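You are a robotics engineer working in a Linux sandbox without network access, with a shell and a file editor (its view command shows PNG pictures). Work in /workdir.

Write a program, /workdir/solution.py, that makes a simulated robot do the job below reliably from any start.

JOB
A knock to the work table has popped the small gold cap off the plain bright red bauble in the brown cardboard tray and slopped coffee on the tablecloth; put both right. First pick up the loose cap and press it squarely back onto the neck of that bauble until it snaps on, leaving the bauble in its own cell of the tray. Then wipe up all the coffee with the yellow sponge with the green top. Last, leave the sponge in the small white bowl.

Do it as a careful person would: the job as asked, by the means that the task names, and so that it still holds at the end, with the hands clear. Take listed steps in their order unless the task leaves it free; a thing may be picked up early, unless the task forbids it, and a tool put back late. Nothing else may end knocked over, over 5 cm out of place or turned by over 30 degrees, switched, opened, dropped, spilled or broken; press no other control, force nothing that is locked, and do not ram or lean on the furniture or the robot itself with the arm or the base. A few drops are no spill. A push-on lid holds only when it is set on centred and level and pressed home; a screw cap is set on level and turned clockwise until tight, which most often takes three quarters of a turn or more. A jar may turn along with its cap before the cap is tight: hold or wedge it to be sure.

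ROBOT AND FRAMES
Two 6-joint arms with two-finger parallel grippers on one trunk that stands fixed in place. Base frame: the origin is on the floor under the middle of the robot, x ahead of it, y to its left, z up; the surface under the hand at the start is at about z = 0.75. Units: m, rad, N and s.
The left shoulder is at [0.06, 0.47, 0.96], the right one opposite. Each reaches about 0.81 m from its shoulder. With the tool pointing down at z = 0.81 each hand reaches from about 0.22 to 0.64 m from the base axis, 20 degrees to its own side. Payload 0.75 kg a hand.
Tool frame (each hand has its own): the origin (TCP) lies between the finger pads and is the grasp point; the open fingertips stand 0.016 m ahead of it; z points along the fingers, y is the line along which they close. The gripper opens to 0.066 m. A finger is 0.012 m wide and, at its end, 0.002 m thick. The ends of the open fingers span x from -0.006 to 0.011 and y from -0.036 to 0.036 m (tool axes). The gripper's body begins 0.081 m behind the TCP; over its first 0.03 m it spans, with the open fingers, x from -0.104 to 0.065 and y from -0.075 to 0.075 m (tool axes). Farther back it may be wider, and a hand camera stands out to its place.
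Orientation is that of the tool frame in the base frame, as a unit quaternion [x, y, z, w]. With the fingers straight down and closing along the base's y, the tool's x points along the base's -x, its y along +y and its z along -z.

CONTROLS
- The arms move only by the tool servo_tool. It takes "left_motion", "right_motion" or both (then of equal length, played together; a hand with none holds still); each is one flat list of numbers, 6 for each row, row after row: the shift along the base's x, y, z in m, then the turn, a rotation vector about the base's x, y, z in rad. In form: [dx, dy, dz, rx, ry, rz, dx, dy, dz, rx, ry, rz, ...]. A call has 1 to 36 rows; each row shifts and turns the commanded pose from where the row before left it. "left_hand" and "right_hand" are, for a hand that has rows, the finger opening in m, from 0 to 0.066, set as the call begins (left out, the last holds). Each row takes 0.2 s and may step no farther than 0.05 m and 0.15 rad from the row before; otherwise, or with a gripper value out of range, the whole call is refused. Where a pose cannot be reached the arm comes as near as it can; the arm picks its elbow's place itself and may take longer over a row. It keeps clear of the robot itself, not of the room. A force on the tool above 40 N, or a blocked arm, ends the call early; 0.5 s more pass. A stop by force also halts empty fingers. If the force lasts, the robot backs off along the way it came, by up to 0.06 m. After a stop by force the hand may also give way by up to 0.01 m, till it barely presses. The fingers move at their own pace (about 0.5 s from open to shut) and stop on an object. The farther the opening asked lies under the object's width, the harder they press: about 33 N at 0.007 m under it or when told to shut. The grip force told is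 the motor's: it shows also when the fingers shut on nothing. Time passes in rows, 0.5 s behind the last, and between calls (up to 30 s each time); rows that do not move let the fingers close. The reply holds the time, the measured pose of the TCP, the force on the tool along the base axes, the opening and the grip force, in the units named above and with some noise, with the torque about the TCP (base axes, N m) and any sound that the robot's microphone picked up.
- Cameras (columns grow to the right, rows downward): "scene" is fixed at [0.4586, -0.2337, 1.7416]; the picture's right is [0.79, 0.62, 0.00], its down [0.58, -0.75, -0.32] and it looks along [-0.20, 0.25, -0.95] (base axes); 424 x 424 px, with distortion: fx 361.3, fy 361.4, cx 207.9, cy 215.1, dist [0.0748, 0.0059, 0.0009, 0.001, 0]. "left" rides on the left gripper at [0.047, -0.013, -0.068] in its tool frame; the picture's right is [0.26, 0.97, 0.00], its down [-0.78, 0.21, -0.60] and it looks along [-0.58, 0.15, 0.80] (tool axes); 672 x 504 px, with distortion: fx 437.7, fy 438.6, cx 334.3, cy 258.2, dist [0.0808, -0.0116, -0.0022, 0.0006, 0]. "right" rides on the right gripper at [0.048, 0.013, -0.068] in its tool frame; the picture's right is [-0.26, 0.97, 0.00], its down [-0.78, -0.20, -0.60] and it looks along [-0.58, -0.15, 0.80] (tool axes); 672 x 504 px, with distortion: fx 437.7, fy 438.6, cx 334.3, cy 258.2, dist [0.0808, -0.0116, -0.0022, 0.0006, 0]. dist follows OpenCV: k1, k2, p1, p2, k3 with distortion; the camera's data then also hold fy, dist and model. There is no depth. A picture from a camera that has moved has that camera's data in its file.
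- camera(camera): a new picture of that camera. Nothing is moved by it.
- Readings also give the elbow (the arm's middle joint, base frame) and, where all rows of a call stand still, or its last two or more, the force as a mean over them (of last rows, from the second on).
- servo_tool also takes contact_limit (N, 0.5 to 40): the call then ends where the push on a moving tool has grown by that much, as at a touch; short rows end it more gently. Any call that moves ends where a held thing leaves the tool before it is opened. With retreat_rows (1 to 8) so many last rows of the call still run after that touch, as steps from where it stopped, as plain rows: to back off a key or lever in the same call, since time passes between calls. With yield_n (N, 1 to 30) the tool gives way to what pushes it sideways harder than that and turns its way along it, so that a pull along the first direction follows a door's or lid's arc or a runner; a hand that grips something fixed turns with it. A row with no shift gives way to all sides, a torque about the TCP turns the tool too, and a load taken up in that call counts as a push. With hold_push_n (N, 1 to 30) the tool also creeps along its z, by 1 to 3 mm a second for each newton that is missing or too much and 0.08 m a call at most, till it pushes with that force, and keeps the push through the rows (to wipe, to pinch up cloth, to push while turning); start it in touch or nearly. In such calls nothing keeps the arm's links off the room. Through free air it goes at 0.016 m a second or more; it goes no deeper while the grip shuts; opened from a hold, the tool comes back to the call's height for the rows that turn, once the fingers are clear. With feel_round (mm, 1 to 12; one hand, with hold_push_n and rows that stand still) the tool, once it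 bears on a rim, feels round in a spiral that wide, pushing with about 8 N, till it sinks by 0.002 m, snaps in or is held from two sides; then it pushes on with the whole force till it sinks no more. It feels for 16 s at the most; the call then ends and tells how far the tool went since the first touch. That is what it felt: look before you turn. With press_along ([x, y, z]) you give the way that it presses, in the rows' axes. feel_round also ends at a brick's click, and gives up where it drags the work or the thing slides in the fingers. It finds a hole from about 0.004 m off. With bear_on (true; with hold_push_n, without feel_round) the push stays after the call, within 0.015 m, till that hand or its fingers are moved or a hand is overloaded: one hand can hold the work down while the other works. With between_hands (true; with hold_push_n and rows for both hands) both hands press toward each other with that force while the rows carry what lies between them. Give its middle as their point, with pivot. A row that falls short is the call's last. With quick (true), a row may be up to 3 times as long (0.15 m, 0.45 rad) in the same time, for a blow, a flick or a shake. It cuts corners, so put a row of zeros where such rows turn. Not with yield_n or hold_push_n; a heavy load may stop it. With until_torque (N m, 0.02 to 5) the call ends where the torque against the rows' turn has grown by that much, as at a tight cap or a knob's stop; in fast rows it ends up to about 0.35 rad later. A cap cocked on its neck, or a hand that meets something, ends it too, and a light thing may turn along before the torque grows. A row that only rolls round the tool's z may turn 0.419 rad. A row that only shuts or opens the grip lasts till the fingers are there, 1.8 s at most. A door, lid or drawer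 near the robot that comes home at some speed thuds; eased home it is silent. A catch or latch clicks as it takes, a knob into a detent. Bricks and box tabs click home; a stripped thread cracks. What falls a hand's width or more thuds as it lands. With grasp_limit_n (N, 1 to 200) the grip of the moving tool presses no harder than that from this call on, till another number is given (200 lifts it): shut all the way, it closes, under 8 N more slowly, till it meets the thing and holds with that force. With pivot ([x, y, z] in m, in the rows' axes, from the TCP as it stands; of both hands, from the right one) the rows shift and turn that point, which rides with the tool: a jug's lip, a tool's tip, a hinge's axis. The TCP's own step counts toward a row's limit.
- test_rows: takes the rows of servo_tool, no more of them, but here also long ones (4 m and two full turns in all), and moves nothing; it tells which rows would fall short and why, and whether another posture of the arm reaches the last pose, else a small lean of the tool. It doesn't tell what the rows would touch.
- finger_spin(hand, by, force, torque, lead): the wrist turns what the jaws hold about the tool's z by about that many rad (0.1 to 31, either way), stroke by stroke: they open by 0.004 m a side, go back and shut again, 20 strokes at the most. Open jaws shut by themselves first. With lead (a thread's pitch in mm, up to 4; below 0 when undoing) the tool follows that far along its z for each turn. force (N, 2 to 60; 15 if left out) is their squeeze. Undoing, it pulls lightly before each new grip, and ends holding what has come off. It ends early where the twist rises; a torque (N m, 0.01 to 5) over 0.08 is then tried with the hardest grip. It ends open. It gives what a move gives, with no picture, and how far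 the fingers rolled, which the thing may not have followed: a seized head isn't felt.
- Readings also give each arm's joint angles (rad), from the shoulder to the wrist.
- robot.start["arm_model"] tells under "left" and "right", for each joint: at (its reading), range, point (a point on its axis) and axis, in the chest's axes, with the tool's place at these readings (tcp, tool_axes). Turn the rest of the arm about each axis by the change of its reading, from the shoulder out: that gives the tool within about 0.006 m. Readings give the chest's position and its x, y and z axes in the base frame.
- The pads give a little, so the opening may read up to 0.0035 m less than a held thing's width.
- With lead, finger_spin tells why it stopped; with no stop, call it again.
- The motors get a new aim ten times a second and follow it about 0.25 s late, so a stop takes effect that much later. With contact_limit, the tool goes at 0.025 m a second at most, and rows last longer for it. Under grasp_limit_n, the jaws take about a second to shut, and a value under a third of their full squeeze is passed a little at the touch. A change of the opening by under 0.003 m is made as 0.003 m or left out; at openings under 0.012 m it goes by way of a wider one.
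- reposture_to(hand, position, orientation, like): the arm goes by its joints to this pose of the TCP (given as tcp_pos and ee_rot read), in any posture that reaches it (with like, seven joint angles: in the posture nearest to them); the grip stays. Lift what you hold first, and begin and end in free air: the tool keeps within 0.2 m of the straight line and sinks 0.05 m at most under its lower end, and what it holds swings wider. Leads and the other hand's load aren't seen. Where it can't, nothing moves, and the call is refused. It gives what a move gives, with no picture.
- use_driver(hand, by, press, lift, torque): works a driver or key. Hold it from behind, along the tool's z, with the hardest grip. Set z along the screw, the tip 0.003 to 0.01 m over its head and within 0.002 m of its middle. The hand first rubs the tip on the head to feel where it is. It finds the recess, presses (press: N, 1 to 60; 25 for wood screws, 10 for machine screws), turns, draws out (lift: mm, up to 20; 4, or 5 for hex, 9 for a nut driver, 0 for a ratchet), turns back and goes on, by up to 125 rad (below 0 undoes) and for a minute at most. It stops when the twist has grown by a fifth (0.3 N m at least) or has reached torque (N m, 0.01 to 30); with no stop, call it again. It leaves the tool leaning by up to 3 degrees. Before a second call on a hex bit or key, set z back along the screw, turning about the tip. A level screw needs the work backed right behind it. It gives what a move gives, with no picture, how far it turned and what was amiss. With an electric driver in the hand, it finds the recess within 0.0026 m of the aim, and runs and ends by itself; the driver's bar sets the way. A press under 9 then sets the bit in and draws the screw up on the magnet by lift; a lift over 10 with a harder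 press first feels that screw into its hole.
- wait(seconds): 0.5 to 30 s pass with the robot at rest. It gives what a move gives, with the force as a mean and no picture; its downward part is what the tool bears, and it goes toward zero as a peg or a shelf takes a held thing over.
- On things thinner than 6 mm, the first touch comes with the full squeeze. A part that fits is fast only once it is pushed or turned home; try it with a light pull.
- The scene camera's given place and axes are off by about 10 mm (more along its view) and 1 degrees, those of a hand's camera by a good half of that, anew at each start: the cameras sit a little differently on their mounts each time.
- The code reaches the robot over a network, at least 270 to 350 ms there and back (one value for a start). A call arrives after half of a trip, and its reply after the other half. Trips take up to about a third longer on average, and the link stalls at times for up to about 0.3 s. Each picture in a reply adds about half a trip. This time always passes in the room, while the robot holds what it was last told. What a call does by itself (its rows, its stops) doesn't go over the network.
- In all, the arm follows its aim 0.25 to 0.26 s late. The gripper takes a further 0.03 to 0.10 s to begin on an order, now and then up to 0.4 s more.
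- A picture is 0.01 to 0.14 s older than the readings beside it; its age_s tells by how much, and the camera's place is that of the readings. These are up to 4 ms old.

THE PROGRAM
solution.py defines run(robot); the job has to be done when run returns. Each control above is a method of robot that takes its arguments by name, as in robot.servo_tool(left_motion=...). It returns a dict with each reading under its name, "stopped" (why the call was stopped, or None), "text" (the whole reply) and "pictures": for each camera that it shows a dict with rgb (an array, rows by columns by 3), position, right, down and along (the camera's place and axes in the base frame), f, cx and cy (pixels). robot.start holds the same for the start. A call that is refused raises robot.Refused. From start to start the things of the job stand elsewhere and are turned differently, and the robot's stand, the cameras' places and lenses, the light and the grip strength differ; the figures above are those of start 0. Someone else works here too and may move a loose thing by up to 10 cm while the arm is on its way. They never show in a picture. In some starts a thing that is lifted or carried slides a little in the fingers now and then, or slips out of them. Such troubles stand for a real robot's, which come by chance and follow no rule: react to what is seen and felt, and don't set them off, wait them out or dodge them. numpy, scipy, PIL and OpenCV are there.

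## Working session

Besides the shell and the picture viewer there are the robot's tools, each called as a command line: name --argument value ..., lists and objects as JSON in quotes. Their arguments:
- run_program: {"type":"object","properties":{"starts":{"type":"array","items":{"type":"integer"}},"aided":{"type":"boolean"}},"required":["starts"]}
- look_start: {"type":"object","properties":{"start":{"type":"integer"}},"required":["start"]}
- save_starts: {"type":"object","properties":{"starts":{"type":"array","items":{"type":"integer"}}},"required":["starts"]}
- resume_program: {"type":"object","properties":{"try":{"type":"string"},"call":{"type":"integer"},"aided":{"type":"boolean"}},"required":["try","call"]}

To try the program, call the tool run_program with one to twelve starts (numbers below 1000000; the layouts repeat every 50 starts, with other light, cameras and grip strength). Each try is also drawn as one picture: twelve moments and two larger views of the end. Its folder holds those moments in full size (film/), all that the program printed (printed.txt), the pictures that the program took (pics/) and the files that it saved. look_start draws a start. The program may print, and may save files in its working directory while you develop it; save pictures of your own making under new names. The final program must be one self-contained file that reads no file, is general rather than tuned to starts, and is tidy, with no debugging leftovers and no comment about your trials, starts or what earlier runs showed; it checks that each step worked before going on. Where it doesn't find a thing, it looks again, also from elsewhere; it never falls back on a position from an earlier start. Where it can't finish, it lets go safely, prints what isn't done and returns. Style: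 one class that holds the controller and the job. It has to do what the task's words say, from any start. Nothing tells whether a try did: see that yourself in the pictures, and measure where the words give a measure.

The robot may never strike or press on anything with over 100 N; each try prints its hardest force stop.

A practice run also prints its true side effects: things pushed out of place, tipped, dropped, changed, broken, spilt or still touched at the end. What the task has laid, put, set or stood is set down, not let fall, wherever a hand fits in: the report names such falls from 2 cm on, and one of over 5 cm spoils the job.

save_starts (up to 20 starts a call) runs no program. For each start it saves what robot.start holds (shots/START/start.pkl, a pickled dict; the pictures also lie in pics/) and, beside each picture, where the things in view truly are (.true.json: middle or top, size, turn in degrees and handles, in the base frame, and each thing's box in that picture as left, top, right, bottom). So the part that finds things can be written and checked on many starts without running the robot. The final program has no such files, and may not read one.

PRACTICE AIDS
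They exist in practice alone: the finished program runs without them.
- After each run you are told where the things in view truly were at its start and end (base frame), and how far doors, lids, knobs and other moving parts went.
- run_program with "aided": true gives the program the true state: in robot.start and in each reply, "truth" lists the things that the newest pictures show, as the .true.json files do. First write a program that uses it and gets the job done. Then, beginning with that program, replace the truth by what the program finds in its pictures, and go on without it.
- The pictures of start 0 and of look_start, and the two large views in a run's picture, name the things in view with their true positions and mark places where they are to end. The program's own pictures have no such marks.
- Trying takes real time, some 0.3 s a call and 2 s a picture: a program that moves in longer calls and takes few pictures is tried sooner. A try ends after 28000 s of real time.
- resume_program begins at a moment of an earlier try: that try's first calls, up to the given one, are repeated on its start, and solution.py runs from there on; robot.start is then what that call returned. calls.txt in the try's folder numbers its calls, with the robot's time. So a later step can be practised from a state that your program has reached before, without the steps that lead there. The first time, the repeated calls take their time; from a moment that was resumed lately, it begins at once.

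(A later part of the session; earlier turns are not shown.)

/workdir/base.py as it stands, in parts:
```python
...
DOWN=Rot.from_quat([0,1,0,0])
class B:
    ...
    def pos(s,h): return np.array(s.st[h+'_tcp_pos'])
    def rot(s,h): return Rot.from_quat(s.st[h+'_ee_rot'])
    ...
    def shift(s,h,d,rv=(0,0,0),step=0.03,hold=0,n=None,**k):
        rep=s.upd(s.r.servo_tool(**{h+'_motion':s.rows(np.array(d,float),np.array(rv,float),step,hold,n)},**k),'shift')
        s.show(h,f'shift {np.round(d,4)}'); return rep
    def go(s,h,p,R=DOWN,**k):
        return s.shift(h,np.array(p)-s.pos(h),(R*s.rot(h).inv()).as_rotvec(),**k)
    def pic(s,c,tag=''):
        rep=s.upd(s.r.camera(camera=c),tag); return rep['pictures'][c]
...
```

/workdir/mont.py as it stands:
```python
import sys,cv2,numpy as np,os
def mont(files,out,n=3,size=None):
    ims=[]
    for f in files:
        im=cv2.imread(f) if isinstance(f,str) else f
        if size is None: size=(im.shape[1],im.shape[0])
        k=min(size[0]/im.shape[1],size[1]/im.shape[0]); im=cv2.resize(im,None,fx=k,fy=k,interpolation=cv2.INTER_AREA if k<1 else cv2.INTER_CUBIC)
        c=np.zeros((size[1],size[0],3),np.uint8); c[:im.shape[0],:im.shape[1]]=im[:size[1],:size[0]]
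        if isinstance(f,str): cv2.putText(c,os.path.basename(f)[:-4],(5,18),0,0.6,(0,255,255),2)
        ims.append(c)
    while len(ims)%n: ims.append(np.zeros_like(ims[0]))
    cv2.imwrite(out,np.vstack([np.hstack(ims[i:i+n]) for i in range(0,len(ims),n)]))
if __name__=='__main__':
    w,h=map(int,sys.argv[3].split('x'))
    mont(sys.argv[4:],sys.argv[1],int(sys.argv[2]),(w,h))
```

View /workdir/tmp/a.png

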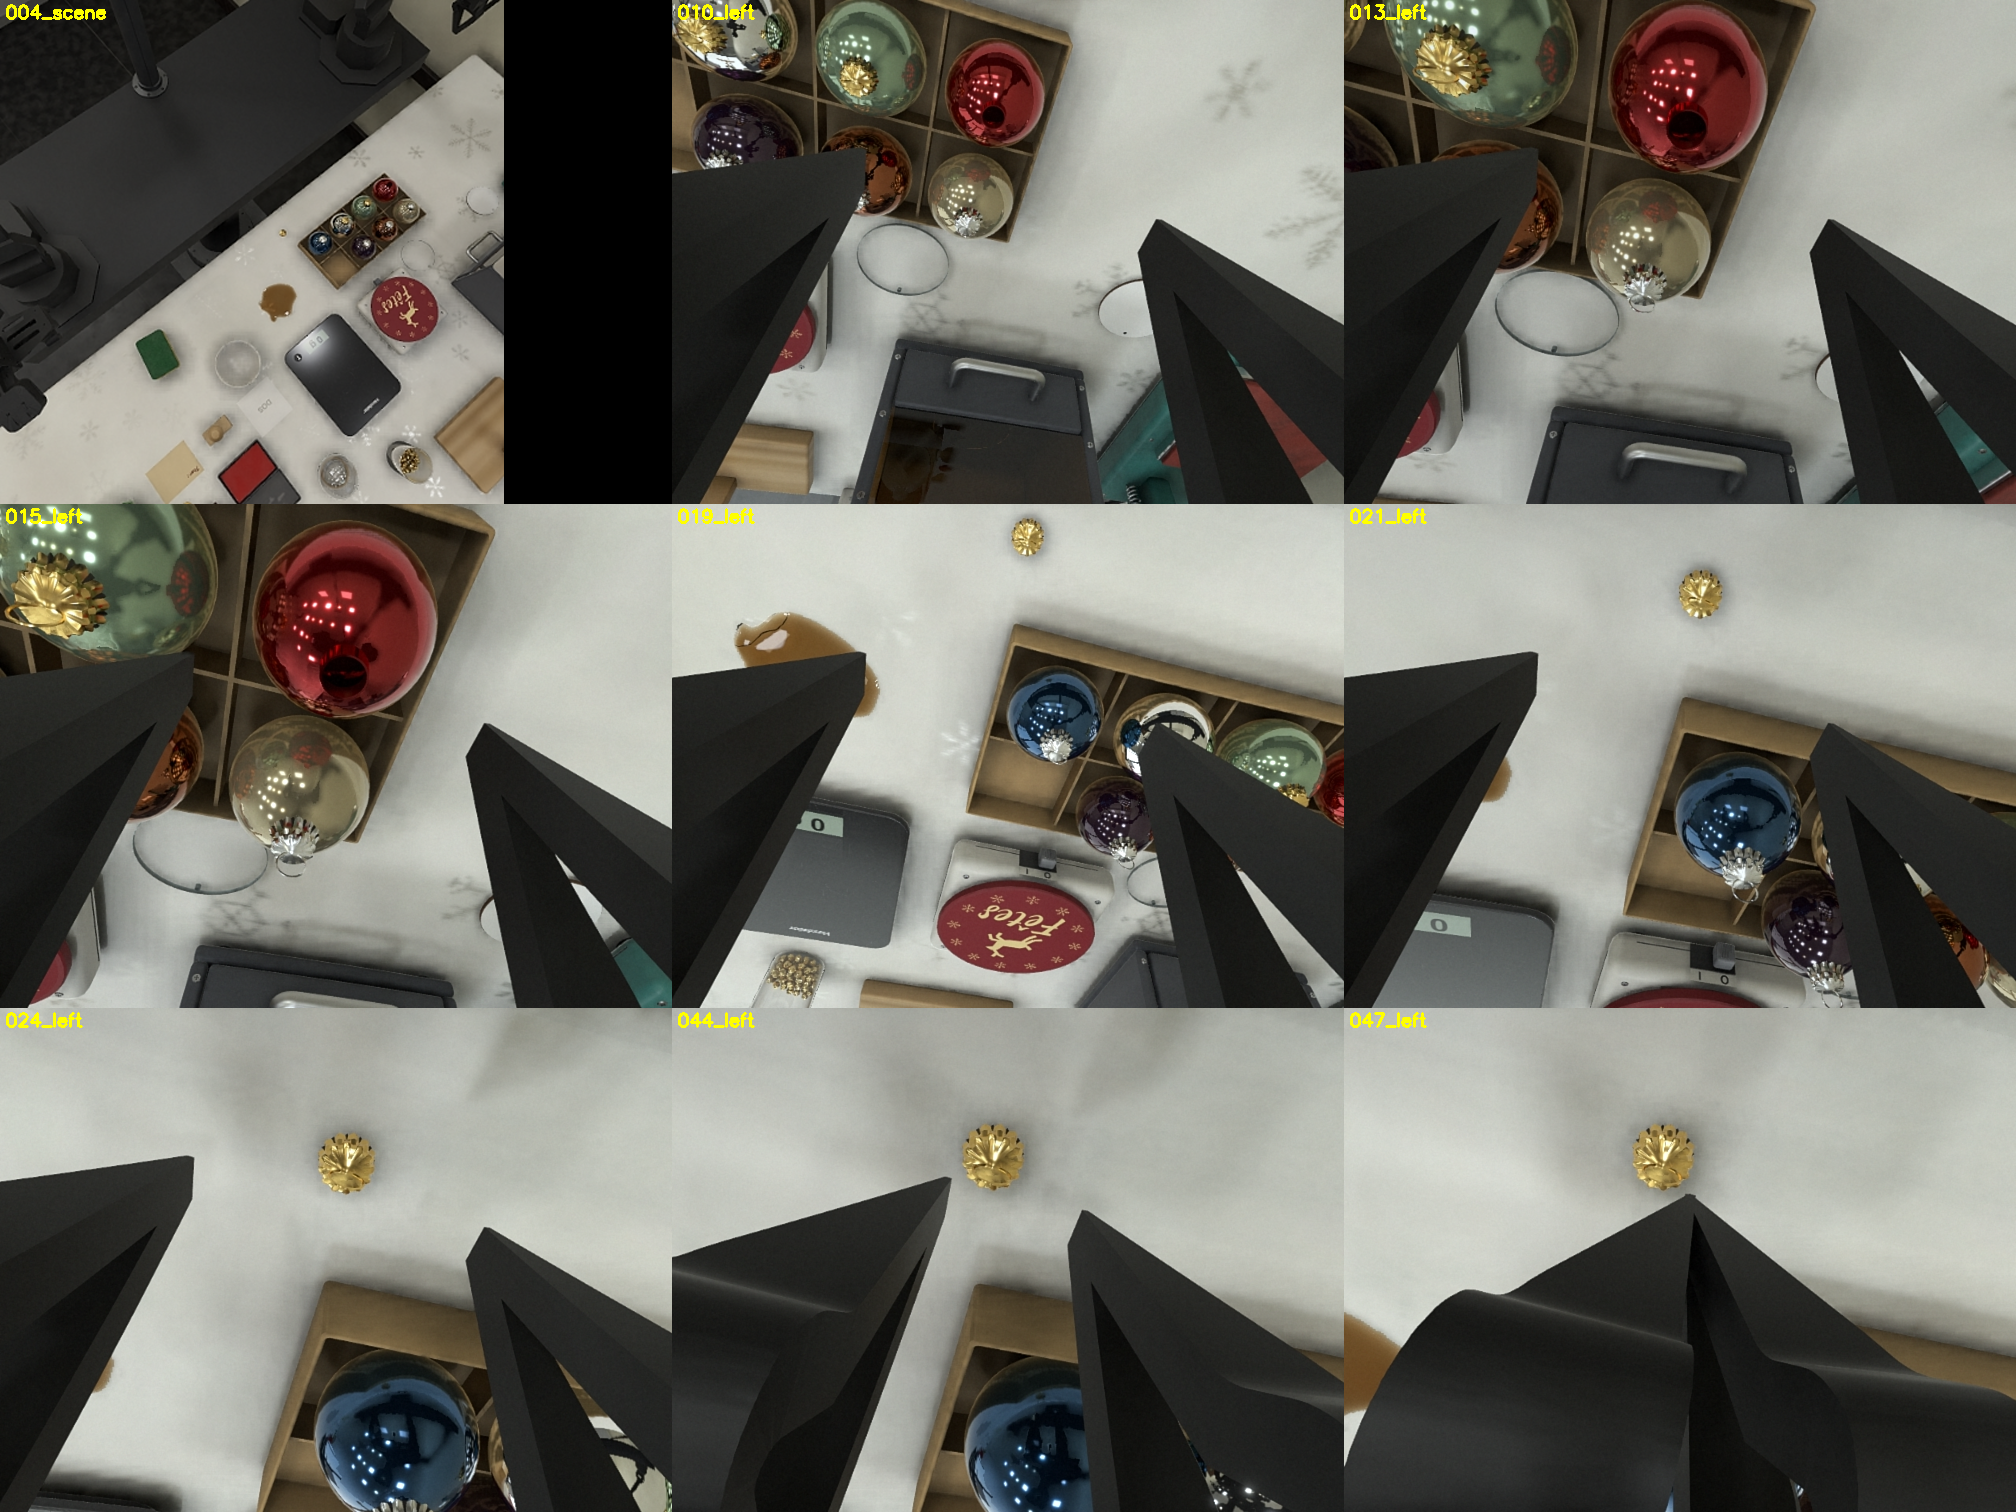

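```bash
cd /workdir; cat > geo.py <<'E'
import numpy as np, cv2, pickle
from scipy.spatial.transform import Rotation as Rot
from scipy.optimize import least_squares
def Rc(p): return np.array([p['right'],p['down'],p['along']],float).T
def K(p): return np.array([[p['f'],0,p['cx']],[0,p.get('fy',p['f']),p['cy']],[0,0,1.]])
def projc(p,X):
    X=np.atleast_2d(X); x=X[:,0]/X[:,2]; y=X[:,1]/X[:,2]; k1,k2,p1,p2,k3=p['dist']; r2=x*x+y*y
    g=1+k1*r2+k2*r2**2+k3*r2**3
    return np.c_[p['f']*(x*g+2*p1*x*y+p2*(r2+2*x*x))+p['cx'], p['fy']*(y*g+p1*(r2+2*y*y)+2*p2*x*y)+p['cy']]
def proj(p,X,R=None,t=None):
    R=Rc(p) if R is None else R; t=np.array(p['position']) if t is None else t
    return projc(p,(np.atleast_2d(X)-t)@R)
def rays(p,uv):
    n=cv2.undistortPoints(np.array(uv,float).reshape(-1,1,2),K(p),np.array(p['dist'],float)).reshape(-1,2)
    d=np.c_[n,np.ones(len(n))]; return d/np.linalg.norm(d,axis=1)[:,None]
E
python3 - <<'E'
import pickle,numpy as np
from geo import *
log=pickle.load(open('/workdir/runs/004_start3/log.pkl','rb'))
for tag,rep in log:
    if 'left' in rep['pictures']:
        p=rep['pictures']['left']
        print(list(rep.keys()), p['position'])
        for t in rep['truth']:
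            if 'box' in t: print('  ',t['name'],t['centre'],t['box'],proj(p,t['centre']).round())
        
E
```

```text
['stopped', 'text', 'taken', 'truth', 'pictures'] [0.2932 0.2679 1.0523]
['stopped', 'text', 'taken', 'truth', 'pictures'] [0.3272 0.2665 0.9535]
['stopped', 'text', 'taken', 'truth', 'pictures'] [0.3276 0.2661 0.9241]
['stopped', 'text', 'taken', 'truth', 'pictures'] [0.2419 0.0096 1.0153]
['stopped', 'text', 'taken', 'truth', 'pictures'] [0.2438 0.0055 0.9325]
['stopped', 'text', 'taken', 'truth', 'pictures'] [0.2431 0.0084 0.8755]
['stopped', 'text', 'taken', 'truth', 'pictures'] [0.2476 0.0144 0.8672]
['stopped', 'text', 'taken', 'truth', 'pictures'] [0.2475 0.0148 0.8674]
```

```bash
cd /workdir; python3 - <<'E'
import pickle,numpy as np
from geo import *
log=pickle.load(open('/workdir/runs/004_start3/log.pkl','rb'))
for tag,rep in log:
    if 'left' in rep['pictures']:
        p=rep['pictures']['left']
        print(rep['text'], rep['taken'], {k:v for k,v in p.items() if k!='rgb'})
        for t in rep['truth']:
            print('  ',t)
        break
print(log[-2][1]['truth'])
E
```

```text
taken  {'position': array([0.2932, 0.2679, 1.0523]), 'right': array([-0.2553,  0.9669,  0.0048]), 'down': array([0.7774, 0.2023, 0.5955]), 'along': array([ 0.5749,  0.1558, -0.8033]), 'f': 437.7, 'cx': 334.3, 'cy': 258.2, 'fy': 438.6, 'dist': array([ 0.0808, -0.0116, -0.0022,  0.0006,  0.    ]), 'model': 'radial', 'age_s': 0.016}
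   {'name': 'plain bauble', 'centre': [0.374, 0.278, 0.786], 'size': [0.06, 0.06, 0.065], 'yaw': -90.0, 'tilt': 0, 'foot_top_z': [0.754, 0.819]}
   {'name': 'sponge', 'centre': [0.33, -0.394, 0.766], 'corners': [[0.379, -0.372, 0.753], [0.291, -0.357, 0.753], [0.281, -0.416, 0.767], [0.369, -0.431, 0.779]], 'top_z': 0.782}
   {'name': 'weighing bowl', 'centre': [0.463, -0.268, 0.774], 'size': [0.1, 0.098, 0.049], 'yaw': -166.0, 'tilt': 0, 'foot_top_z': [0.75, 0.799]}
   {'name': 'bauble cap', 'centre': [0.374, 0.206, 0.823], 'size': [0.016, 0.016, 0.019], 'yaw': -90.0, 'tilt': 0, 'foot_top_z': [0.814, 0.833]}
   {'name': 'bauble cap', 'centre': [0.446, 0.278, 0.823], 'size': [0.016, 0.016, 0.019], 'yaw': -90.0, 'tilt': 0, 'foot_top_z': [0.814, 0.833]}
   {'name': 'bauble cap', 'centre': [0.446, 0.206, 0.823], 'size': [0.016, 0.016, 0.019], 'yaw': -90.0, 'tilt': 0, 'foot_top_z': [0.814, 0.833]}
   {'name': 'plain bauble', 'centre': [0.374, 0.206, 0.786], 'size': [0.06, 0.06, 0.065], 'yaw': -90.0, 'tilt': 0, 'foot_top_z': [0.754, 0.819]}
   {'name': 'bauble cap', 'centre': [0.374, 0.134, 0.823], 'size': [0.016, 0.016, 0.019], 'yaw': -90.0, 'tilt': 0, 'foot_top_z': [0.814, 0.833]}
   {'name': 'plain bauble', 'centre': [0.446, 0.278, 0.786], 'size': [0.06, 0.06, 0.065], 'yaw': -90.0, 'tilt': 0, 'foot_top_z': [0.754, 0.819]}
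   {'name': 'plain bauble', 'centre': [0.446, 0.206, 0.786], 'size': [0.06, 0.06, 0.065], 'yaw': -90.0, 'tilt': 0, 'foot_top_z': [0.754, 0.819]}
   {'name': 'bauble cap', 'centre': [0.446, 0.134, 0.823], 'size': [0.016, 0.016, 0.019], 'yaw': -90.0, 'tilt': 0, 'foot_top_z': [0.814, 0.833]}
   {'name': 'plain bauble', 'centre': [0.374, 0.134, 0.786], 'size': [0.06, 0.06, 0.065], 'yaw': -90.0, 'tilt': 0, 'foot_top_z': [0.754, 0.819]}
   {'name': 'bauble tray', 'centre': [0.41, 0.17, 0.764], 'size': [0.29, 0.146, 0.028], 'yaw': -90.0, 'tilt': 0, 'foot_top_z': [0.75, 0.778]}
   {'name': 'plain bauble', 'centre': [0.446, 0.134, 0.786], 'size': [0.06, 0.06, 0.065], 'yaw': -90.0, 'tilt': 0, 'foot_top_z': [0.754, 0.819]}
   {'name': 'bauble cap', 'centre': [0.374, 0.062, 0.823], 'size': [0.016, 0.016, 0.019], 'yaw': -90.0, 'tilt': 0, 'foot_top_z': [0.814, 0.833]}
   {'name': 'plain bauble', 'centre': [0.374, 0.062, 0.786], 'size': [0.06, 0.06, 0.065], 'yaw': -90.0, 'tilt': 0, 'foot_top_z': [0.754, 0.819]}
[{'name': 'plain bauble', 'centre': [0.374, 0.278, 0.786], 'size': [0.06, 0.06, 0.065], 'yaw': -90.0, 'tilt': 0, 'foot_top_z': [0.754, 0.819]}, {'name': 'sponge', 'centre': [0.33, -0.394, 0.766], 'corners': [[0.379, -0.372, 0.753], [0.291, -0.357, 0.753], [0.281, -0.416, 0.767], [0.369, -0.431, 0.779]], 'top_z': 0.782}, {'name': 'weighing bowl', 'centre': [0.463, -0.268, 0.774], 'size': [0.1, 0.098, 0.049], 'yaw': -166.0, 'tilt': 0, 'foot_top_z': [0.75, 0.799]}, {'name': 'bauble cap', 'centre': [0.29, 0.02, 0.759], 'size': [0.016, 0.016, 0.019], 'yaw': -90.0, 'tilt': 0, 'foot_top_z': [0.75, 0.769]}, {'name': 'plain bauble', 'centre': [0.374, 0.062, 0.786], 'size': [0.06, 0.06, 0.065], 'yaw': -90.0, 'tilt': 0, 'foot_top_z': [0.754, 0.819]}, {'name': 'bauble cap', 'centre': [0.374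, 0.062, 0.823], 'size': [0.016, 0.016, 0.019], 'yaw': -90.0, 'tilt': 0, 'foot_top_z': [0.814, 0.833]}, {'name': 'plain bauble', 'centre': [0.374, 0.134, 0.786], 'size': [0.06, 0.06, 0.065], 'yaw': -90.0, 'tilt': 0, 'foot_top_z': [0.754, 0.819]}, {'name': 'bauble cap', 'centre': [0.374, 0.134, 0.823], 'size': [0.016, 0.016, 0.019], 'yaw': -90.0, 'tilt': 0, 'foot_top_z': [0.814, 0.833]}, {'name': 'plain bauble', 'centre': [0.446, 0.134, 0.786], 'size': [0.06, 0.06, 0.065], 'yaw': -90.0, 'tilt': 0, 'foot_top_z': [0.754, 0.819]}, {'name': 'bauble cap', 'centre': [0.446, 0.134, 0.823], 'size': [0.016, 0.016, 0.019], 'yaw': -90.0, 'tilt': 0, 'foot_top_z': [0.814, 0.833]}, {'name': 'bauble tray', 'centre': [0.41, 0.17, 0.764], 'size': [0.29, 0.146, 0.028], 'yaw': -90.0, 'tilt': 0, 'foot_top_z': [0.75, 0.778]}, {'name': 'plain bauble', 'centre': [0.374, 0.206, 0.786], 'size': [0.06, 0.06, 0.065], 'yaw': -90.0, 'tilt': 0, 'foot_top_z': [0.754, 0.819]}, {'name': 'bauble cap', 'centre': [0.374, 0.206, 0.823], 'size': [0.016, 0.016, 0.019], 'yaw': -90.0, 'tilt': 0, 'foot_top_z': [0.814, 0.833]}, {'name': 'plain bauble', 'centre': [0.446, 0.206, 0.786], 'size': [0.06, 0.06, 0.065], 'yaw': -90.0, 'tilt': 0, 'foot_top_z': [0.754, 0.819]}, {'name': 'bauble cap', 'centre': [0.446, 0.206, 0.823], 'size': [0.016, 0.016, 0.019], 'yaw': -90.0, 'tilt': 0, 'foot_top_z': [0.814, 0.833]}, {'name': 'turntable switch', 'centre': [0.528, 0.107, 0.767], 'moves': 'slides', 'axis': [0.0, -1.0, 0.0], 'now': 0.0, 'shut_open': [0.0, 0.014]}]
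```

```bash
cd /workdir; cat > over.py <<'E'
import pickle,numpy as np,sys
from geo import *
from mont import mont
def circle(c,r,n=40):
    a=np.linspace(0,2*np.pi,n); return np.c_[c[0]+r*np.cos(a),c[1]+r*np.sin(a),np.full(n,c[2])]
def poly(im,uv,col): cv2.polylines(im,[np.round(np.clip(uv,-2000,2000)*16).astype(np.int32)],False,col,1,cv2.LINE_AA,4)
def draw(p,truth,R=None,t=None):
    im=p['rgb'][...,::-1].copy()
    for th in truth:
        c=np.array(th['centre'])
        if th['name']=='bauble cap': poly(im,proj(p,circle([c[0],c[1],th['foot_top_z'][0]],0.008),R,t),(255,0,255))
        if th['name']=='plain bauble': poly(im,proj(p,circle([c[0],c[1],th['foot_top_z'][1]],0.006),R,t),(0,255,0))
        if th['name']=='bauble tray':
            P=np.array([[-1,-1],[1,-1],[1,1],[-1,1],[-1,-1]])*[0.073,0.145]+c[:2]
            P=np.vstack([np.linspace(P[i],P[i+1],20) for i in range(4)])
            poly(im,proj(p,np.c_[P,np.full(len(P),0.778)],R,t),(255,255,0))
    return im
if __name__=='__main__':
    log=pickle.load(open(sys.argv[1]+'/log.pkl','rb'))
    ims=[draw(rep['pictures']['left'],log[-2][1]['truth']+rep['truth']) for tag,rep in log if 'left' in rep['pictures']]
    mont(ims[:6],'tmp/a.png',3)
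E
python3 over.py runs/004_start3
```

```text
(no output)
```

View /workdir/tmp/a.png

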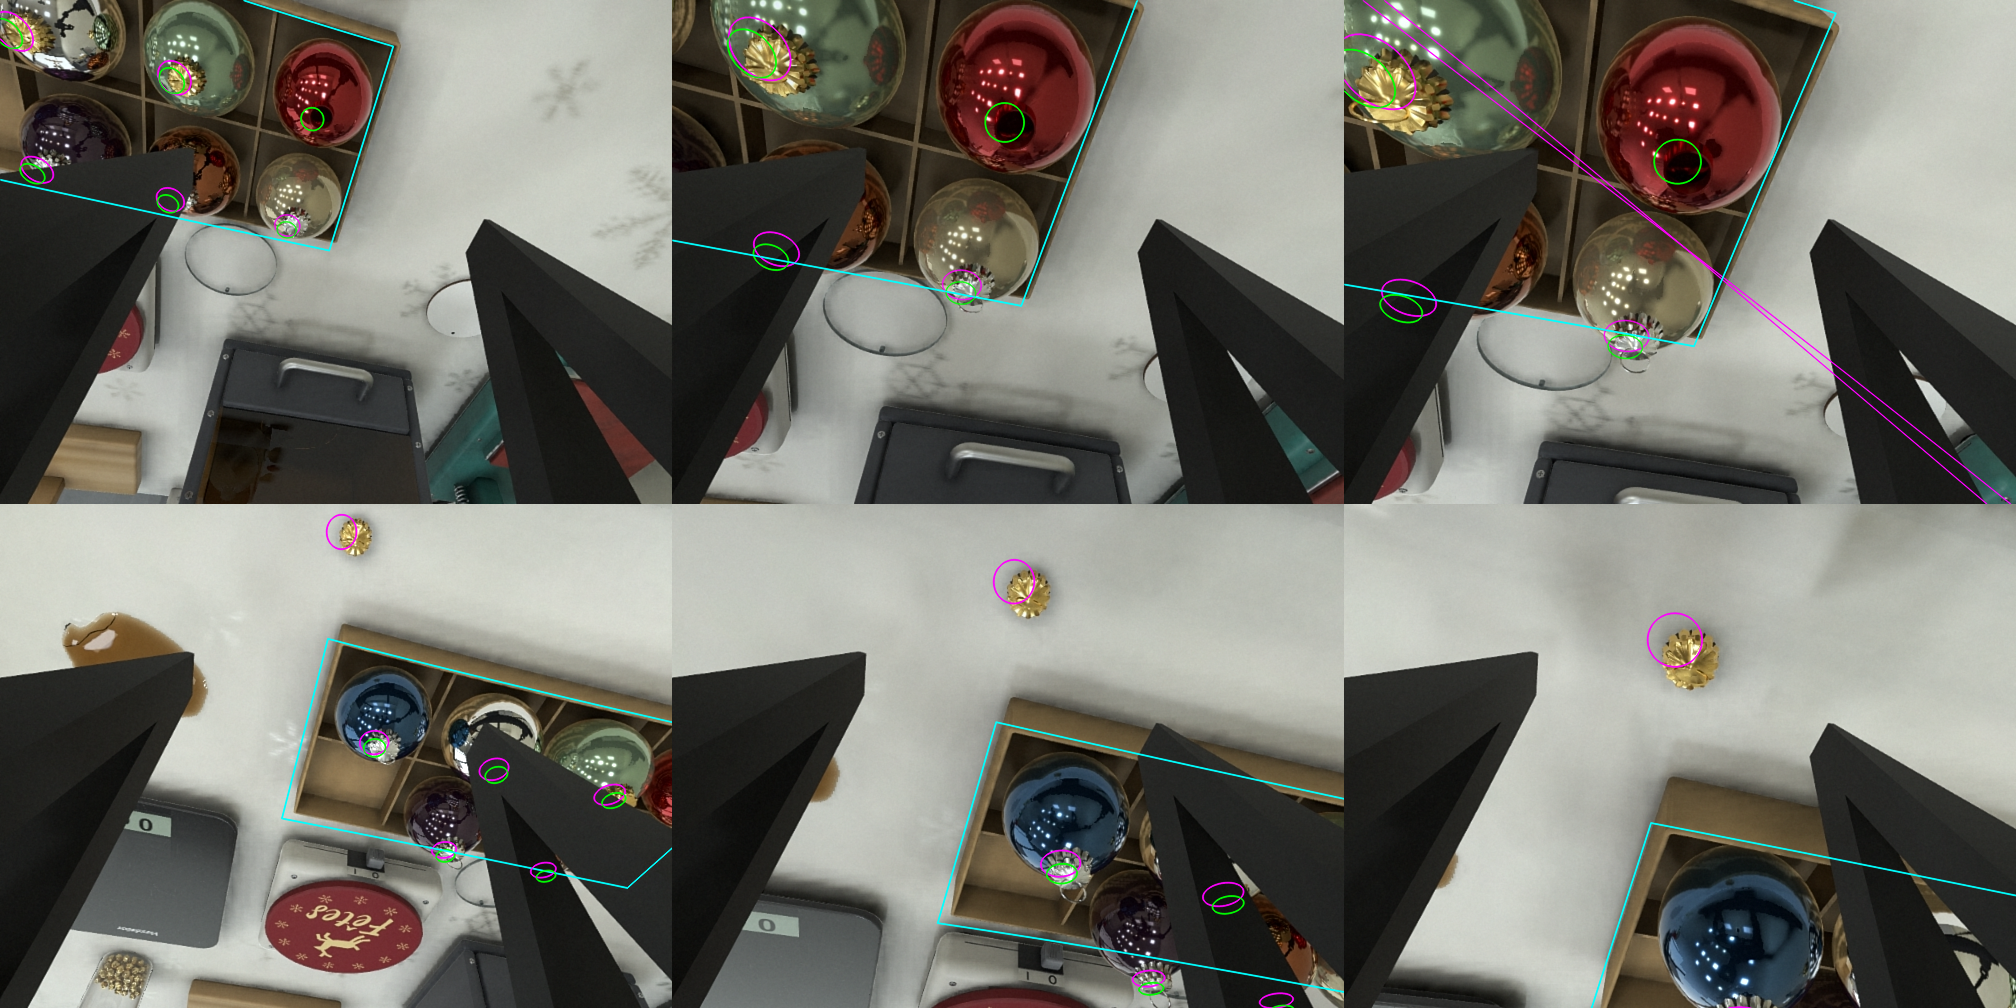

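```bash
cd /workdir; cat base.py > solution.py; cat >> solution.py <<'E'
def run(robot):
    b=B(robot); b.show=lambda *a,**k:None
    rng=np.random.default_rng(1)
    red=np.array([0.374,0.278,0.786])
    b.go('right',[0.25,-0.5,1.05])
    h='left'; cp=b.pos(h); cR=b.rot(h); data=[]
    def to(p,R,hold=2):
        nonlocal cp,cR
        rep=b.shift(h,p-cp,(R*cR.inv()).as_rotvec(),hold=hold); cp=np.array(p); cR=R
        data.append((cp,cR.as_quat(),{k:v for k,v in rep.items() if k.startswith('left') or k=='time_s'}))
    P=red+[0,0,0.12]
    to(P,DOWN)
    for i in range(50):
        to(P+rng.uniform(-.03,.03,3),Rot.from_rotvec(rng.uniform(-.1,.1,3))*DOWN)
    to(P,DOWN)
    for ax in range(3):
        for sg,n in((1,8),(-1,16),(1,8)):
            for i in range(n): to(cp+np.eye(3)[ax]*0.002*sg,DOWN)
    for i in range(5): to(cp,DOWN,hold=10)
    pickle.dump((robot.start['arm_model'],robot.start['chest position'],data),open('id.pkl','wb'))
E
```

```text
(no output)
```

run_program --starts '[3,5]'

```text
start 3: the program ran to its end; ended at 244 s after 154 calls; force stops 0; side effects: sponge was laid on the spill, not wiped over it; picture: runs/005_start3/film.png
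truly, at the start (base frame, m): plain bauble middle [0.374, 0.278, 0.786], turned -90.0 degrees; sponge middle [0.33, -0.394, 0.766]; weighing bowl middle [0.463, -0.268, 0.774], turned -166.0 degrees; bauble cap middle [0.374, 0.062, 0.823], turned -90.0 degrees; bauble cap middle [0.374, 0.134, 0.823], turned -90.0 degrees; bauble cap middle [0.374, 0.206, 0.823], turned -90.0 degrees; plain bauble middle [0.374, 0.062, 0.786], turned -90.0 degrees; plain bauble middle [0.374, 0.134, 0.786], turned -90.0 degrees; bauble cap middle [0.446, 0.134, 0.823], turned -90.0 degrees; bauble cap middle [0.29, 0.02, 0.759], turned -90.0 degrees; plain bauble middle [0.374, 0.206, 0.786], turned -90.0 degrees; bauble cap middle [0.446, 0.206, 0.823], turned -90.0 degrees; plain bauble middle [0.446, 0.134, 0.786], turned -90.0 degrees; bauble tray middle [0.41, 0.17, 0.764], turned -90.0 degrees; plain bauble middle [0.446, 0.206, 0.786], turned -90.0 degrees; bauble cap middle [0.446, 0.278, 0.823], turned -90.0 degrees
truly, at the end (base frame, m): plain bauble middle [0.374, 0.278, 0.786], turned -90.0 degrees; sponge middle [0.33, -0.394, 0.766]; weighing bowl middle [0.463, -0.268, 0.774], turned -166.0 degrees; bauble cap middle [0.374, 0.206, 0.823], turned -90.0 degrees; bauble cap middle [0.446, 0.278, 0.823], turned -90.0 degrees; bauble cap middle [0.446, 0.206, 0.823], turned -90.0 degrees; plain bauble middle [0.374, 0.206, 0.786], turned -90.0 degrees; plain bauble middle [0.446, 0.278, 0.786], turned -90.0 degrees; plain bauble middle [0.446, 0.206, 0.786], turned -90.0 degrees; bauble cap middle [0.374, 0.134, 0.823], turned -90.0 degrees; bauble cap middle [0.446, 0.134, 0.823], turned -90.0 degrees; bauble tray middle [0.41, 0.17, 0.764], turned -90.0 degrees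; plain bauble middle [0.374, 0.134, 0.786], turned -90.0 degrees; plain bauble middle [0.446, 0.134, 0.786], turned -90.0 degrees; bauble cap middle [0.374, 0.062, 0.823], turned -90.0 degrees; clear acrylic blank middle [0.545, 0.235, 0.751], turned -90.0 degrees

start 5: the program ran to its end; ended at 245 s after 154 calls; force stops 0; side effects: sponge was laid on the spill, not wiped over it; picture: runs/005_start5/film.png
truly, at the start (base frame, m): plain bauble middle [0.374, 0.278, 0.786], turned -90.0 degrees; sponge middle [0.294, -0.358, 0.766]; weighing bowl middle [0.45, -0.312, 0.774], turned 180.0 degrees; bauble cap middle [0.374, 0.062, 0.823], turned -90.0 degrees; bauble cap middle [0.374, 0.134, 0.823], turned -90.0 degrees; bauble cap middle [0.374, 0.206, 0.823], turned -90.0 degrees; plain bauble middle [0.374, 0.062, 0.786], turned -90.0 degrees; bauble cap middle [0.446, 0.134, 0.823], turned -90.0 degrees; plain bauble middle [0.374, 0.134, 0.786], turned -90.0 degrees; bauble cap middle [0.29, 0.02, 0.759], turned -90.0 degrees; bauble cap middle [0.446, 0.206, 0.823], turned -90.0 degrees; plain bauble middle [0.374, 0.206, 0.786], turned -90.0 degrees; plain bauble middle [0.446, 0.134, 0.786], turned -90.0 degrees; bauble tray middle [0.41, 0.17, 0.764], turned -90.0 degrees; plain bauble middle [0.446, 0.206, 0.786], turned -90.0 degrees; bauble cap middle [0.446, 0.278, 0.823], turned -90.0 degrees
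truly, at the end (base frame, m): plain bauble middle [0.374, 0.278, 0.786], turned -90.0 degrees; sponge middle [0.294, -0.358, 0.766]; weighing bowl middle [0.45, -0.312, 0.774], turned 180.0 degrees; bauble cap middle [0.374, 0.206, 0.823], turned -90.0 degrees; bauble cap middle [0.446, 0.278, 0.823], turned -90.0 degrees; bauble cap middle [0.446, 0.206, 0.823], turned -90.0 degrees; plain bauble middle [0.374, 0.206, 0.786], turned -90.0 degrees; plain bauble middle [0.446, 0.278, 0.786], turned -90.0 degrees; plain bauble middle [0.446, 0.206, 0.786], turned -90.0 degrees; bauble cap middle [0.374, 0.134, 0.823], turned -90.0 degrees; bauble cap middle [0.446, 0.134, 0.823], turned -90.0 degrees; plain bauble middle [0.374, 0.134, 0.786], turned -90.0 degrees; bauble tray middle [0.41, 0.17, 0.764], turned -90.0 degrees; plain bauble middle [0.446, 0.134, 0.786], turned -90.0 degrees; bauble cap middle [0.374, 0.062, 0.823], turned -90.0 degrees; clear acrylic blank middle [0.545, 0.235, 0.751], turned -90.0 degrees
```

```bash
cd /workdir; cat > kin.py <<'E'
import numpy as np
from scipy.spatial.transform import Rotation as Rot
J6=[0,1,3,4,5,6]
class Kin:
    def __init__(s,m,chest):
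        s.q0=np.array(m['at'])[J6]; s.pt=np.array(m['point'])[J6]+chest; a=np.array(m['axis'])[J6]; s.ax=a/np.linalg.norm(a,axis=1)[:,None]
        s.tcp=np.array(m['tcp'])+chest; s.R=Rot.from_matrix(np.array(m['tool_axes']).T).as_matrix()
    def fk(s,q):
        R=np.eye(3); t=np.zeros(3); A=[];P=[]
        for i in range(6):
            a=R@s.ax[i]; p=R@s.pt[i]+t; A.append(a);P.append(p)
            M=Rot.from_rotvec(a*(q[i]-s.q0[i])).as_matrix(); R=M@R; t=M@(t-p)+p
        x=R@s.tcp+t; A=np.array(A);P=np.array(P)
        return x,R@s.R,np.vstack([np.cross(A,x-P).T,A.T])
    def ik(s,p,R,q):
        q=np.array(q,float)
        for i in range(20):
            x,M,J=s.fk(q); e=np.r_[p-x,Rot.from_matrix(R@M.T).as_rotvec()]
            q+=np.linalg.solve(J,e)
            if abs(e).max()<1e-7: break
        return q
E
cat > an1.py <<'E'
import pickle,sys,numpy as np,cv2
from kin import *
np.set_printoptions(linewidth=200,suppress=True,precision=1)
rowsim=[]
for run in sys.argv[1:]:
    am,ch,data=pickle.load(open(run+'/id.pkl','rb'))
    k=Kin(am['left'],np.array(ch))
    Q=[];QC=[];TA=[];E=[]
    for cp,cq,r in data:
        q=np.array(r['left_joint angles'])[J6]; x,R,J=k.fk(q); E.append(x-r['left_tcp_pos'])
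        qm=k.ik(np.array(r['left_tcp_pos']),Rot.from_quat(r['left_ee_rot']).as_matrix(),q)
        Q.append(q); QC.append(k.ik(cp,Rot.from_quat(cq).as_matrix(),q)); TA.append(J.T@np.r_[r['left_force'],r['left_ft_torque']])
    Q,QC,TA,E=map(np.array,(Q,QC,TA,E))
    print('fk err mm',E.mean(0)*1e3,E.std(0)*1e3)
    D=(QC-Q)*1e3
    im=np.full((6*130,1500,3),255,np.uint8)
    for j in range(6):
        a,b=np.polyfit(D[:,j],TA[:,j],1)
        print(j,'range',np.percentile(D[:,j],[2,98]),'tau=%.4f*d+%.3f res %.3f'%(a,b,np.std(TA[:,j]-a*D[:,j]-b)))
        y0=65+130*j; cv2.line(im,(0,y0),(1500,y0),(200,200,200))
        cv2.polylines(im,[np.c_[np.arange(len(D))*9,y0-D[:,j]*2].astype(np.int32)],False,(0,0,255))
        cv2.polylines(im,[np.c_[np.arange(len(D))*9,y0-np.clip((Q[:,j]-Q[52,j])*1e3,-60,60)].astype(np.int32)],False,(255,0,0))
    rowsim.append(im)
    dq=np.diff(Q,axis=0)*1e3
    for j in range(6):
        print(j,'pos moves d: %.1f+-%.1f'%(D[1:52][dq[:51,j]>5,j].mean(),D[1:52][dq[:51,j]>5,j].std()),' neg: %.1f+-%.1f'%(D[1:52][dq[:51,j]<-5,j].mean(),D[1:52][dq[:51,j]<-5,j].std()))
    print(np.array([(np.array(r['left_tcp_pos'])-data[51][0])*1e3 for c,_,r in data[-6:]]))
cv2.imwrite('tmp/a.png',rowsim[0])
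E
python3 an1.py runs/005_start3 runs/005_start5
```

```text
fk err mm [ 0.1 -0.1  0.2] [0.2 0.3 0.3]
0 range [ 0.6 11.1] tau=-0.0458*d+0.232 res 0.290
1 range [-7.7 28.4] tau=-0.0153*d+0.623 res 1.134
2 range [-20.3   2.1] tau=-0.4244*d+-3.489 res 1.345
3 range [-19.   -5.8] tau=-0.0087*d+-0.104 res 0.162
4 range [-14.7   5.3] tau=0.1997*d+0.947 res 1.424
5 range [ 4.6 21.7] tau=-0.0011*d+0.006 res 0.036
0 pos moves d: 8.5+-3.3  neg: 5.1+-3.2
1 pos moves d: 26.1+-2.8  neg: -2.2+-4.1
2 pos moves d: -0.8+-3.2  neg: -17.3+-2.6
3 pos moves d: -9.4+-3.2  neg: -14.3+-3.9
4 pos moves d: 0.0+-4.1  neg: -10.7+-3.6
5 pos moves d: 15.5+-5.4  neg: 11.1+-4.4
[[-4.7  2.8 -3.9]
 [-4.2  2.3 -3.3]
 [-4.2  2.1 -2.6]
 [-4.   1.9 -2.2]
 [-3.9  1.8 -1.7]
 [-3.8  1.7 -0.9]]
fk err mm [ 0.2 -0.1 -0.2] [0.2 0.2 0.3]
0 range [ 0.4 11.6] tau=-0.0791*d+0.480 res 0.270
1 range [-10.7  27.6] tau=-0.0177*d+0.642 res 1.370
2 range [-25.4  -2. ] tau=-0.4742*d+-6.353 res 1.366
3 range [-15.9  -4.3] tau=-0.0127*d+-0.135 res 0.194
4 range [-7.9  9.1] tau=0.2253*d+-0.534 res 1.701
5 range [ 5.2 19.7] tau=-0.0021*d+0.020 res 0.039
0 pos moves d: 9.6+-2.5  neg: 3.8+-2.1
1 pos moves d: 23.5+-3.0  neg: -6.7+-2.0
2 pos moves d: -5.3+-2.9  neg: -21.9+-3.4
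3 pos moves d: -7.5+-2.6  neg: -12.8+-2.7
4 pos moves d: 5.3+-3.0  neg: -3.0+-4.7
5 pos moves d: 14.8+-4.3  neg: 9.4+-4.4
[[-5.4  3.6 -5.8]
 [-4.8  3.4 -4.8]
 [-4.2  3.  -4.1]
 [-3.7  2.8 -3.3]
 [-3.4  2.7 -2.8]
 [-3.2  2.7 -2.4]]
```

View /workdir/tmp/a.png

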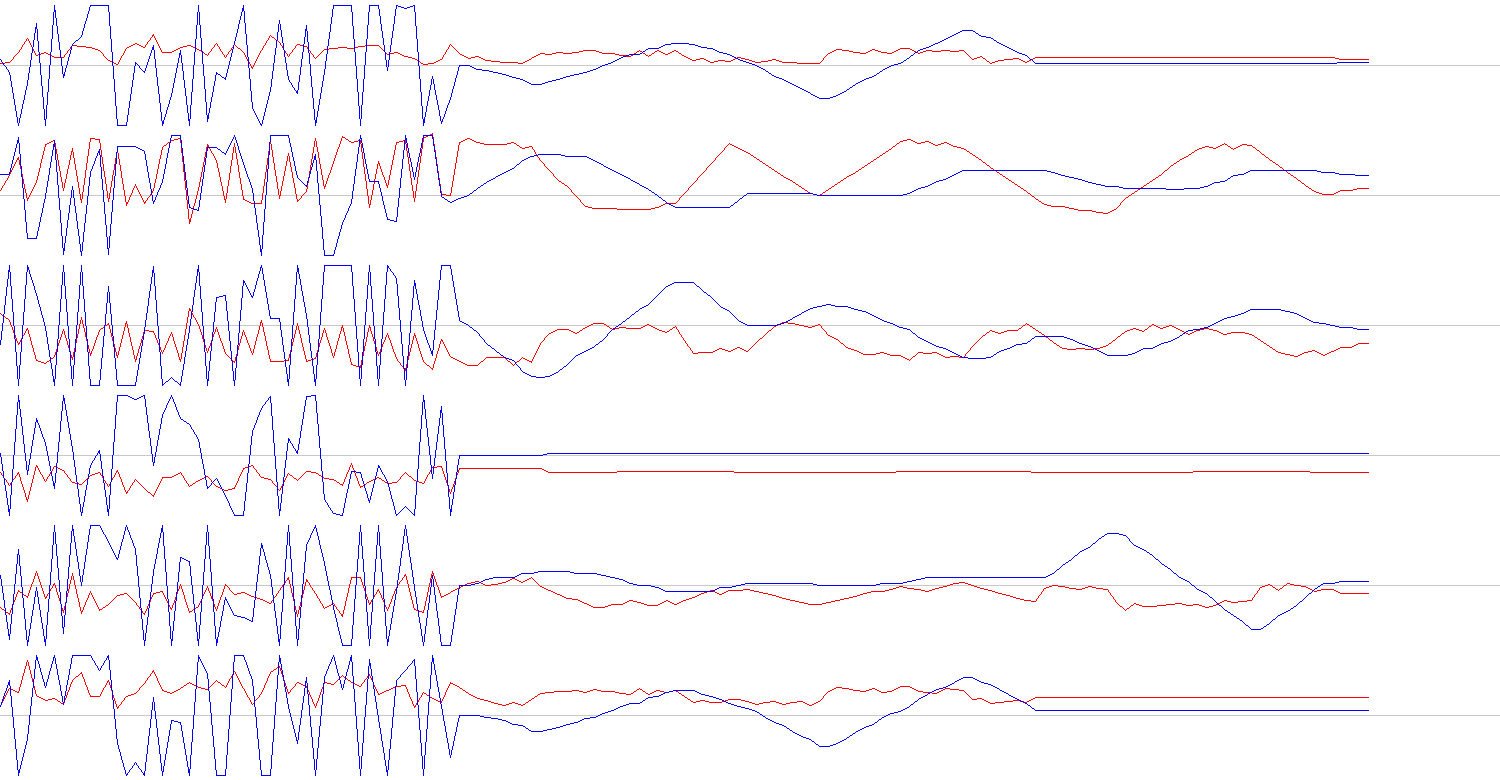

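```bash
cd /workdir
python3 - <<'E'
import pickle,numpy as np
from geo import *
from mont import mont
ims=[]
for s in (0,1,2,4):
  d=pickle.load(open(f'shots/{s}/start.pkl','rb'))
  for h in ('left','right'):
    p=d['pictures'][h]; R=Rot.from_quat(d[h+'_ee_rot']).as_matrix(); t=np.array(d[h+'_tcp_pos'])
    if s==0: print(h,(p['position']-t)@R, R.T@Rc(p))
    im=cv2.resize(p['rgb'][...,::-1],None,fx=3,fy=3,interpolation=cv2.INTER_CUBIC)
    im=(255*(im/255.)**0.6).astype(np.uint8)
    crops=[]
    for y in (-.033,.033):
        P=np.array([[-.006,y,.016],[.006,y,.016],[0,y,0]])
        uv=(proj(p,P@R.T+t)+.5)*3
        for u in uv: cv2.circle(im,tuple(u.astype(int)),4,(0,0,255),-1)
        c=uv[:2].mean(0).astype(int); crops.append(im[c[1]-180:c[1]+180,c[0]-180:c[0]+180].copy())
    ims+=crops
mont(ims,'tmp/a.png',4)
E
```

```text
left [ 0.04684611 -0.01235389 -0.06812843] [[ 0.25394732 -0.77745748 -0.57544265]
 [ 0.96724732  0.20344252  0.15195735]
 [-0.00103082 -0.59513006  0.80366366]]
right [ 0.04774051  0.01325949 -0.06742848] [[-2.56336866e-01 -7.76454398e-01 -5.75640264e-01]
 [ 9.66636866e-01 -2.06145602e-01 -1.52459736e-01]
 [-2.83494928e-04 -5.95500435e-01  8.03366078e-01]]
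```

View /workdir/tmp/a.png

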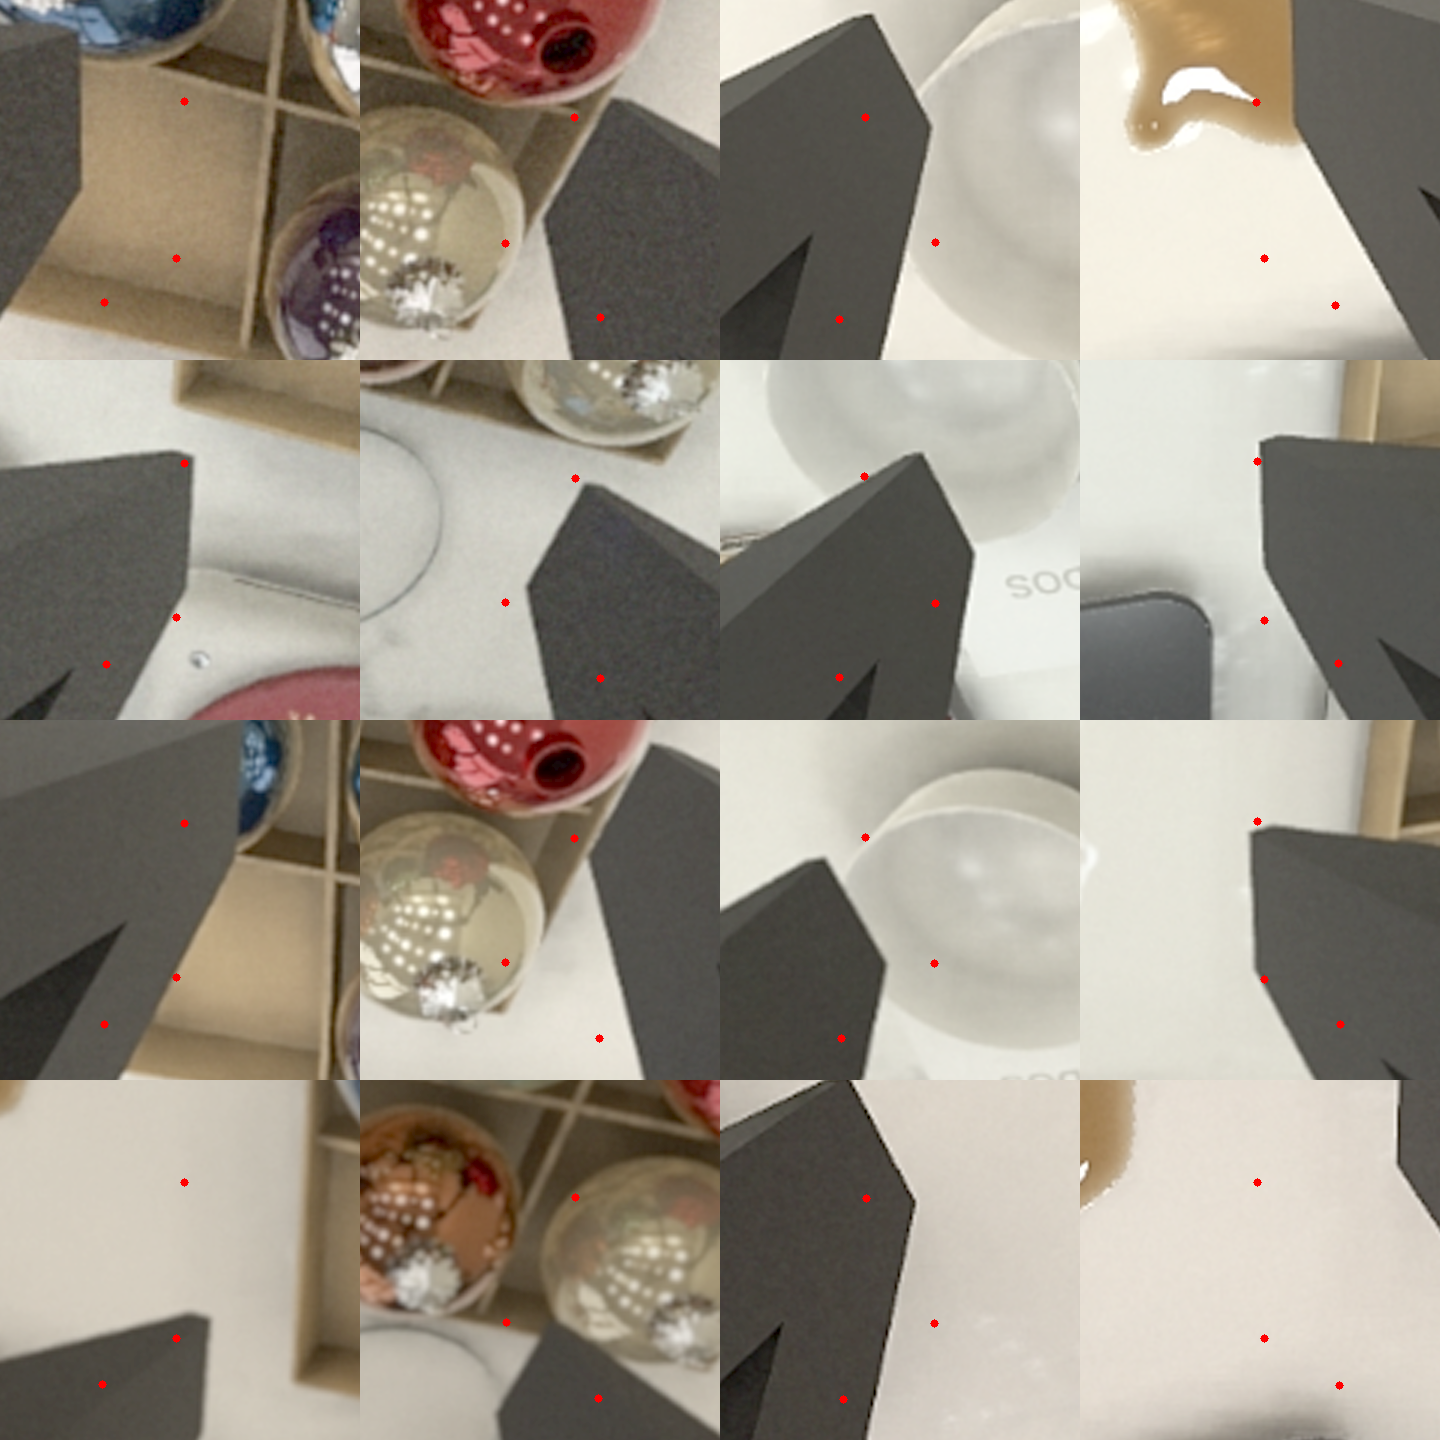

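```bash
cd /workdir; cat base.py > solution.py; cat >> solution.py <<'E'
def run(robot):
    b=B(robot); b.show=lambda *a,**k:None
    T=robot.start['truth']
    red=np.array(T[0]['centre']); cap=red+[-.084,-.258,-.027]
    sp=[t for t in T if t['name']=='sponge'][0]; bowl=np.array([t for t in T if 'bowl' in t['name']][0]['centre'])
    out=[]
    def snap(h,tag):
        p=b.pic(h); out.append((tag,h,p,{k:v for k,v in b.st.items() if k.startswith(h)},b.truth))
    b.go('right',[0.25,-0.5,1.05],step=.045)
    b.go('left',[0.25,0.5,1.05],step=.045)
    snap('scene','scene')
    for h,y in(('left',.48),('right',-.55)):
        b.go(h,[red[0]-.09,y,0.83],hold=2)
        for w in (.066,.04,.016):
            b.shift(h,[0,0,0],hold=4,**{h+'_hand':w}); snap(h,'fing')
        b.shift(h,[0,0,.15],**{h+'_hand':.066})
    h='left'
    for z in (.14,.085):
        b.go(h,red+[0,0,z],hold=2); snap(h,'red')
    b.shift(h,[0,0,.06]); b.go(h,cap+[0,0,.16])
    for z in (.10,.045):
        b.go(h,cap+[0,0,z],hold=2); snap(h,'cap')
    b.shift(h,[0,0,.2]); b.go('left',[0.25,0.5,1.05],step=.045)
    h='right'
    b.go(h,np.array(sp['centre'])+[-.03,0,.17],hold=2); snap(h,'sponge')
    b.go(h,bowl+[-.05,0,.17],hold=2); snap(h,'bowl')
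    b.go(h,[red[0]-.01,red[1]-.37,.92],hold=2); snap(h,'coffee')
    pickle.dump(out,open('out.pkl','wb'))
E
```

```text
(no output)
```

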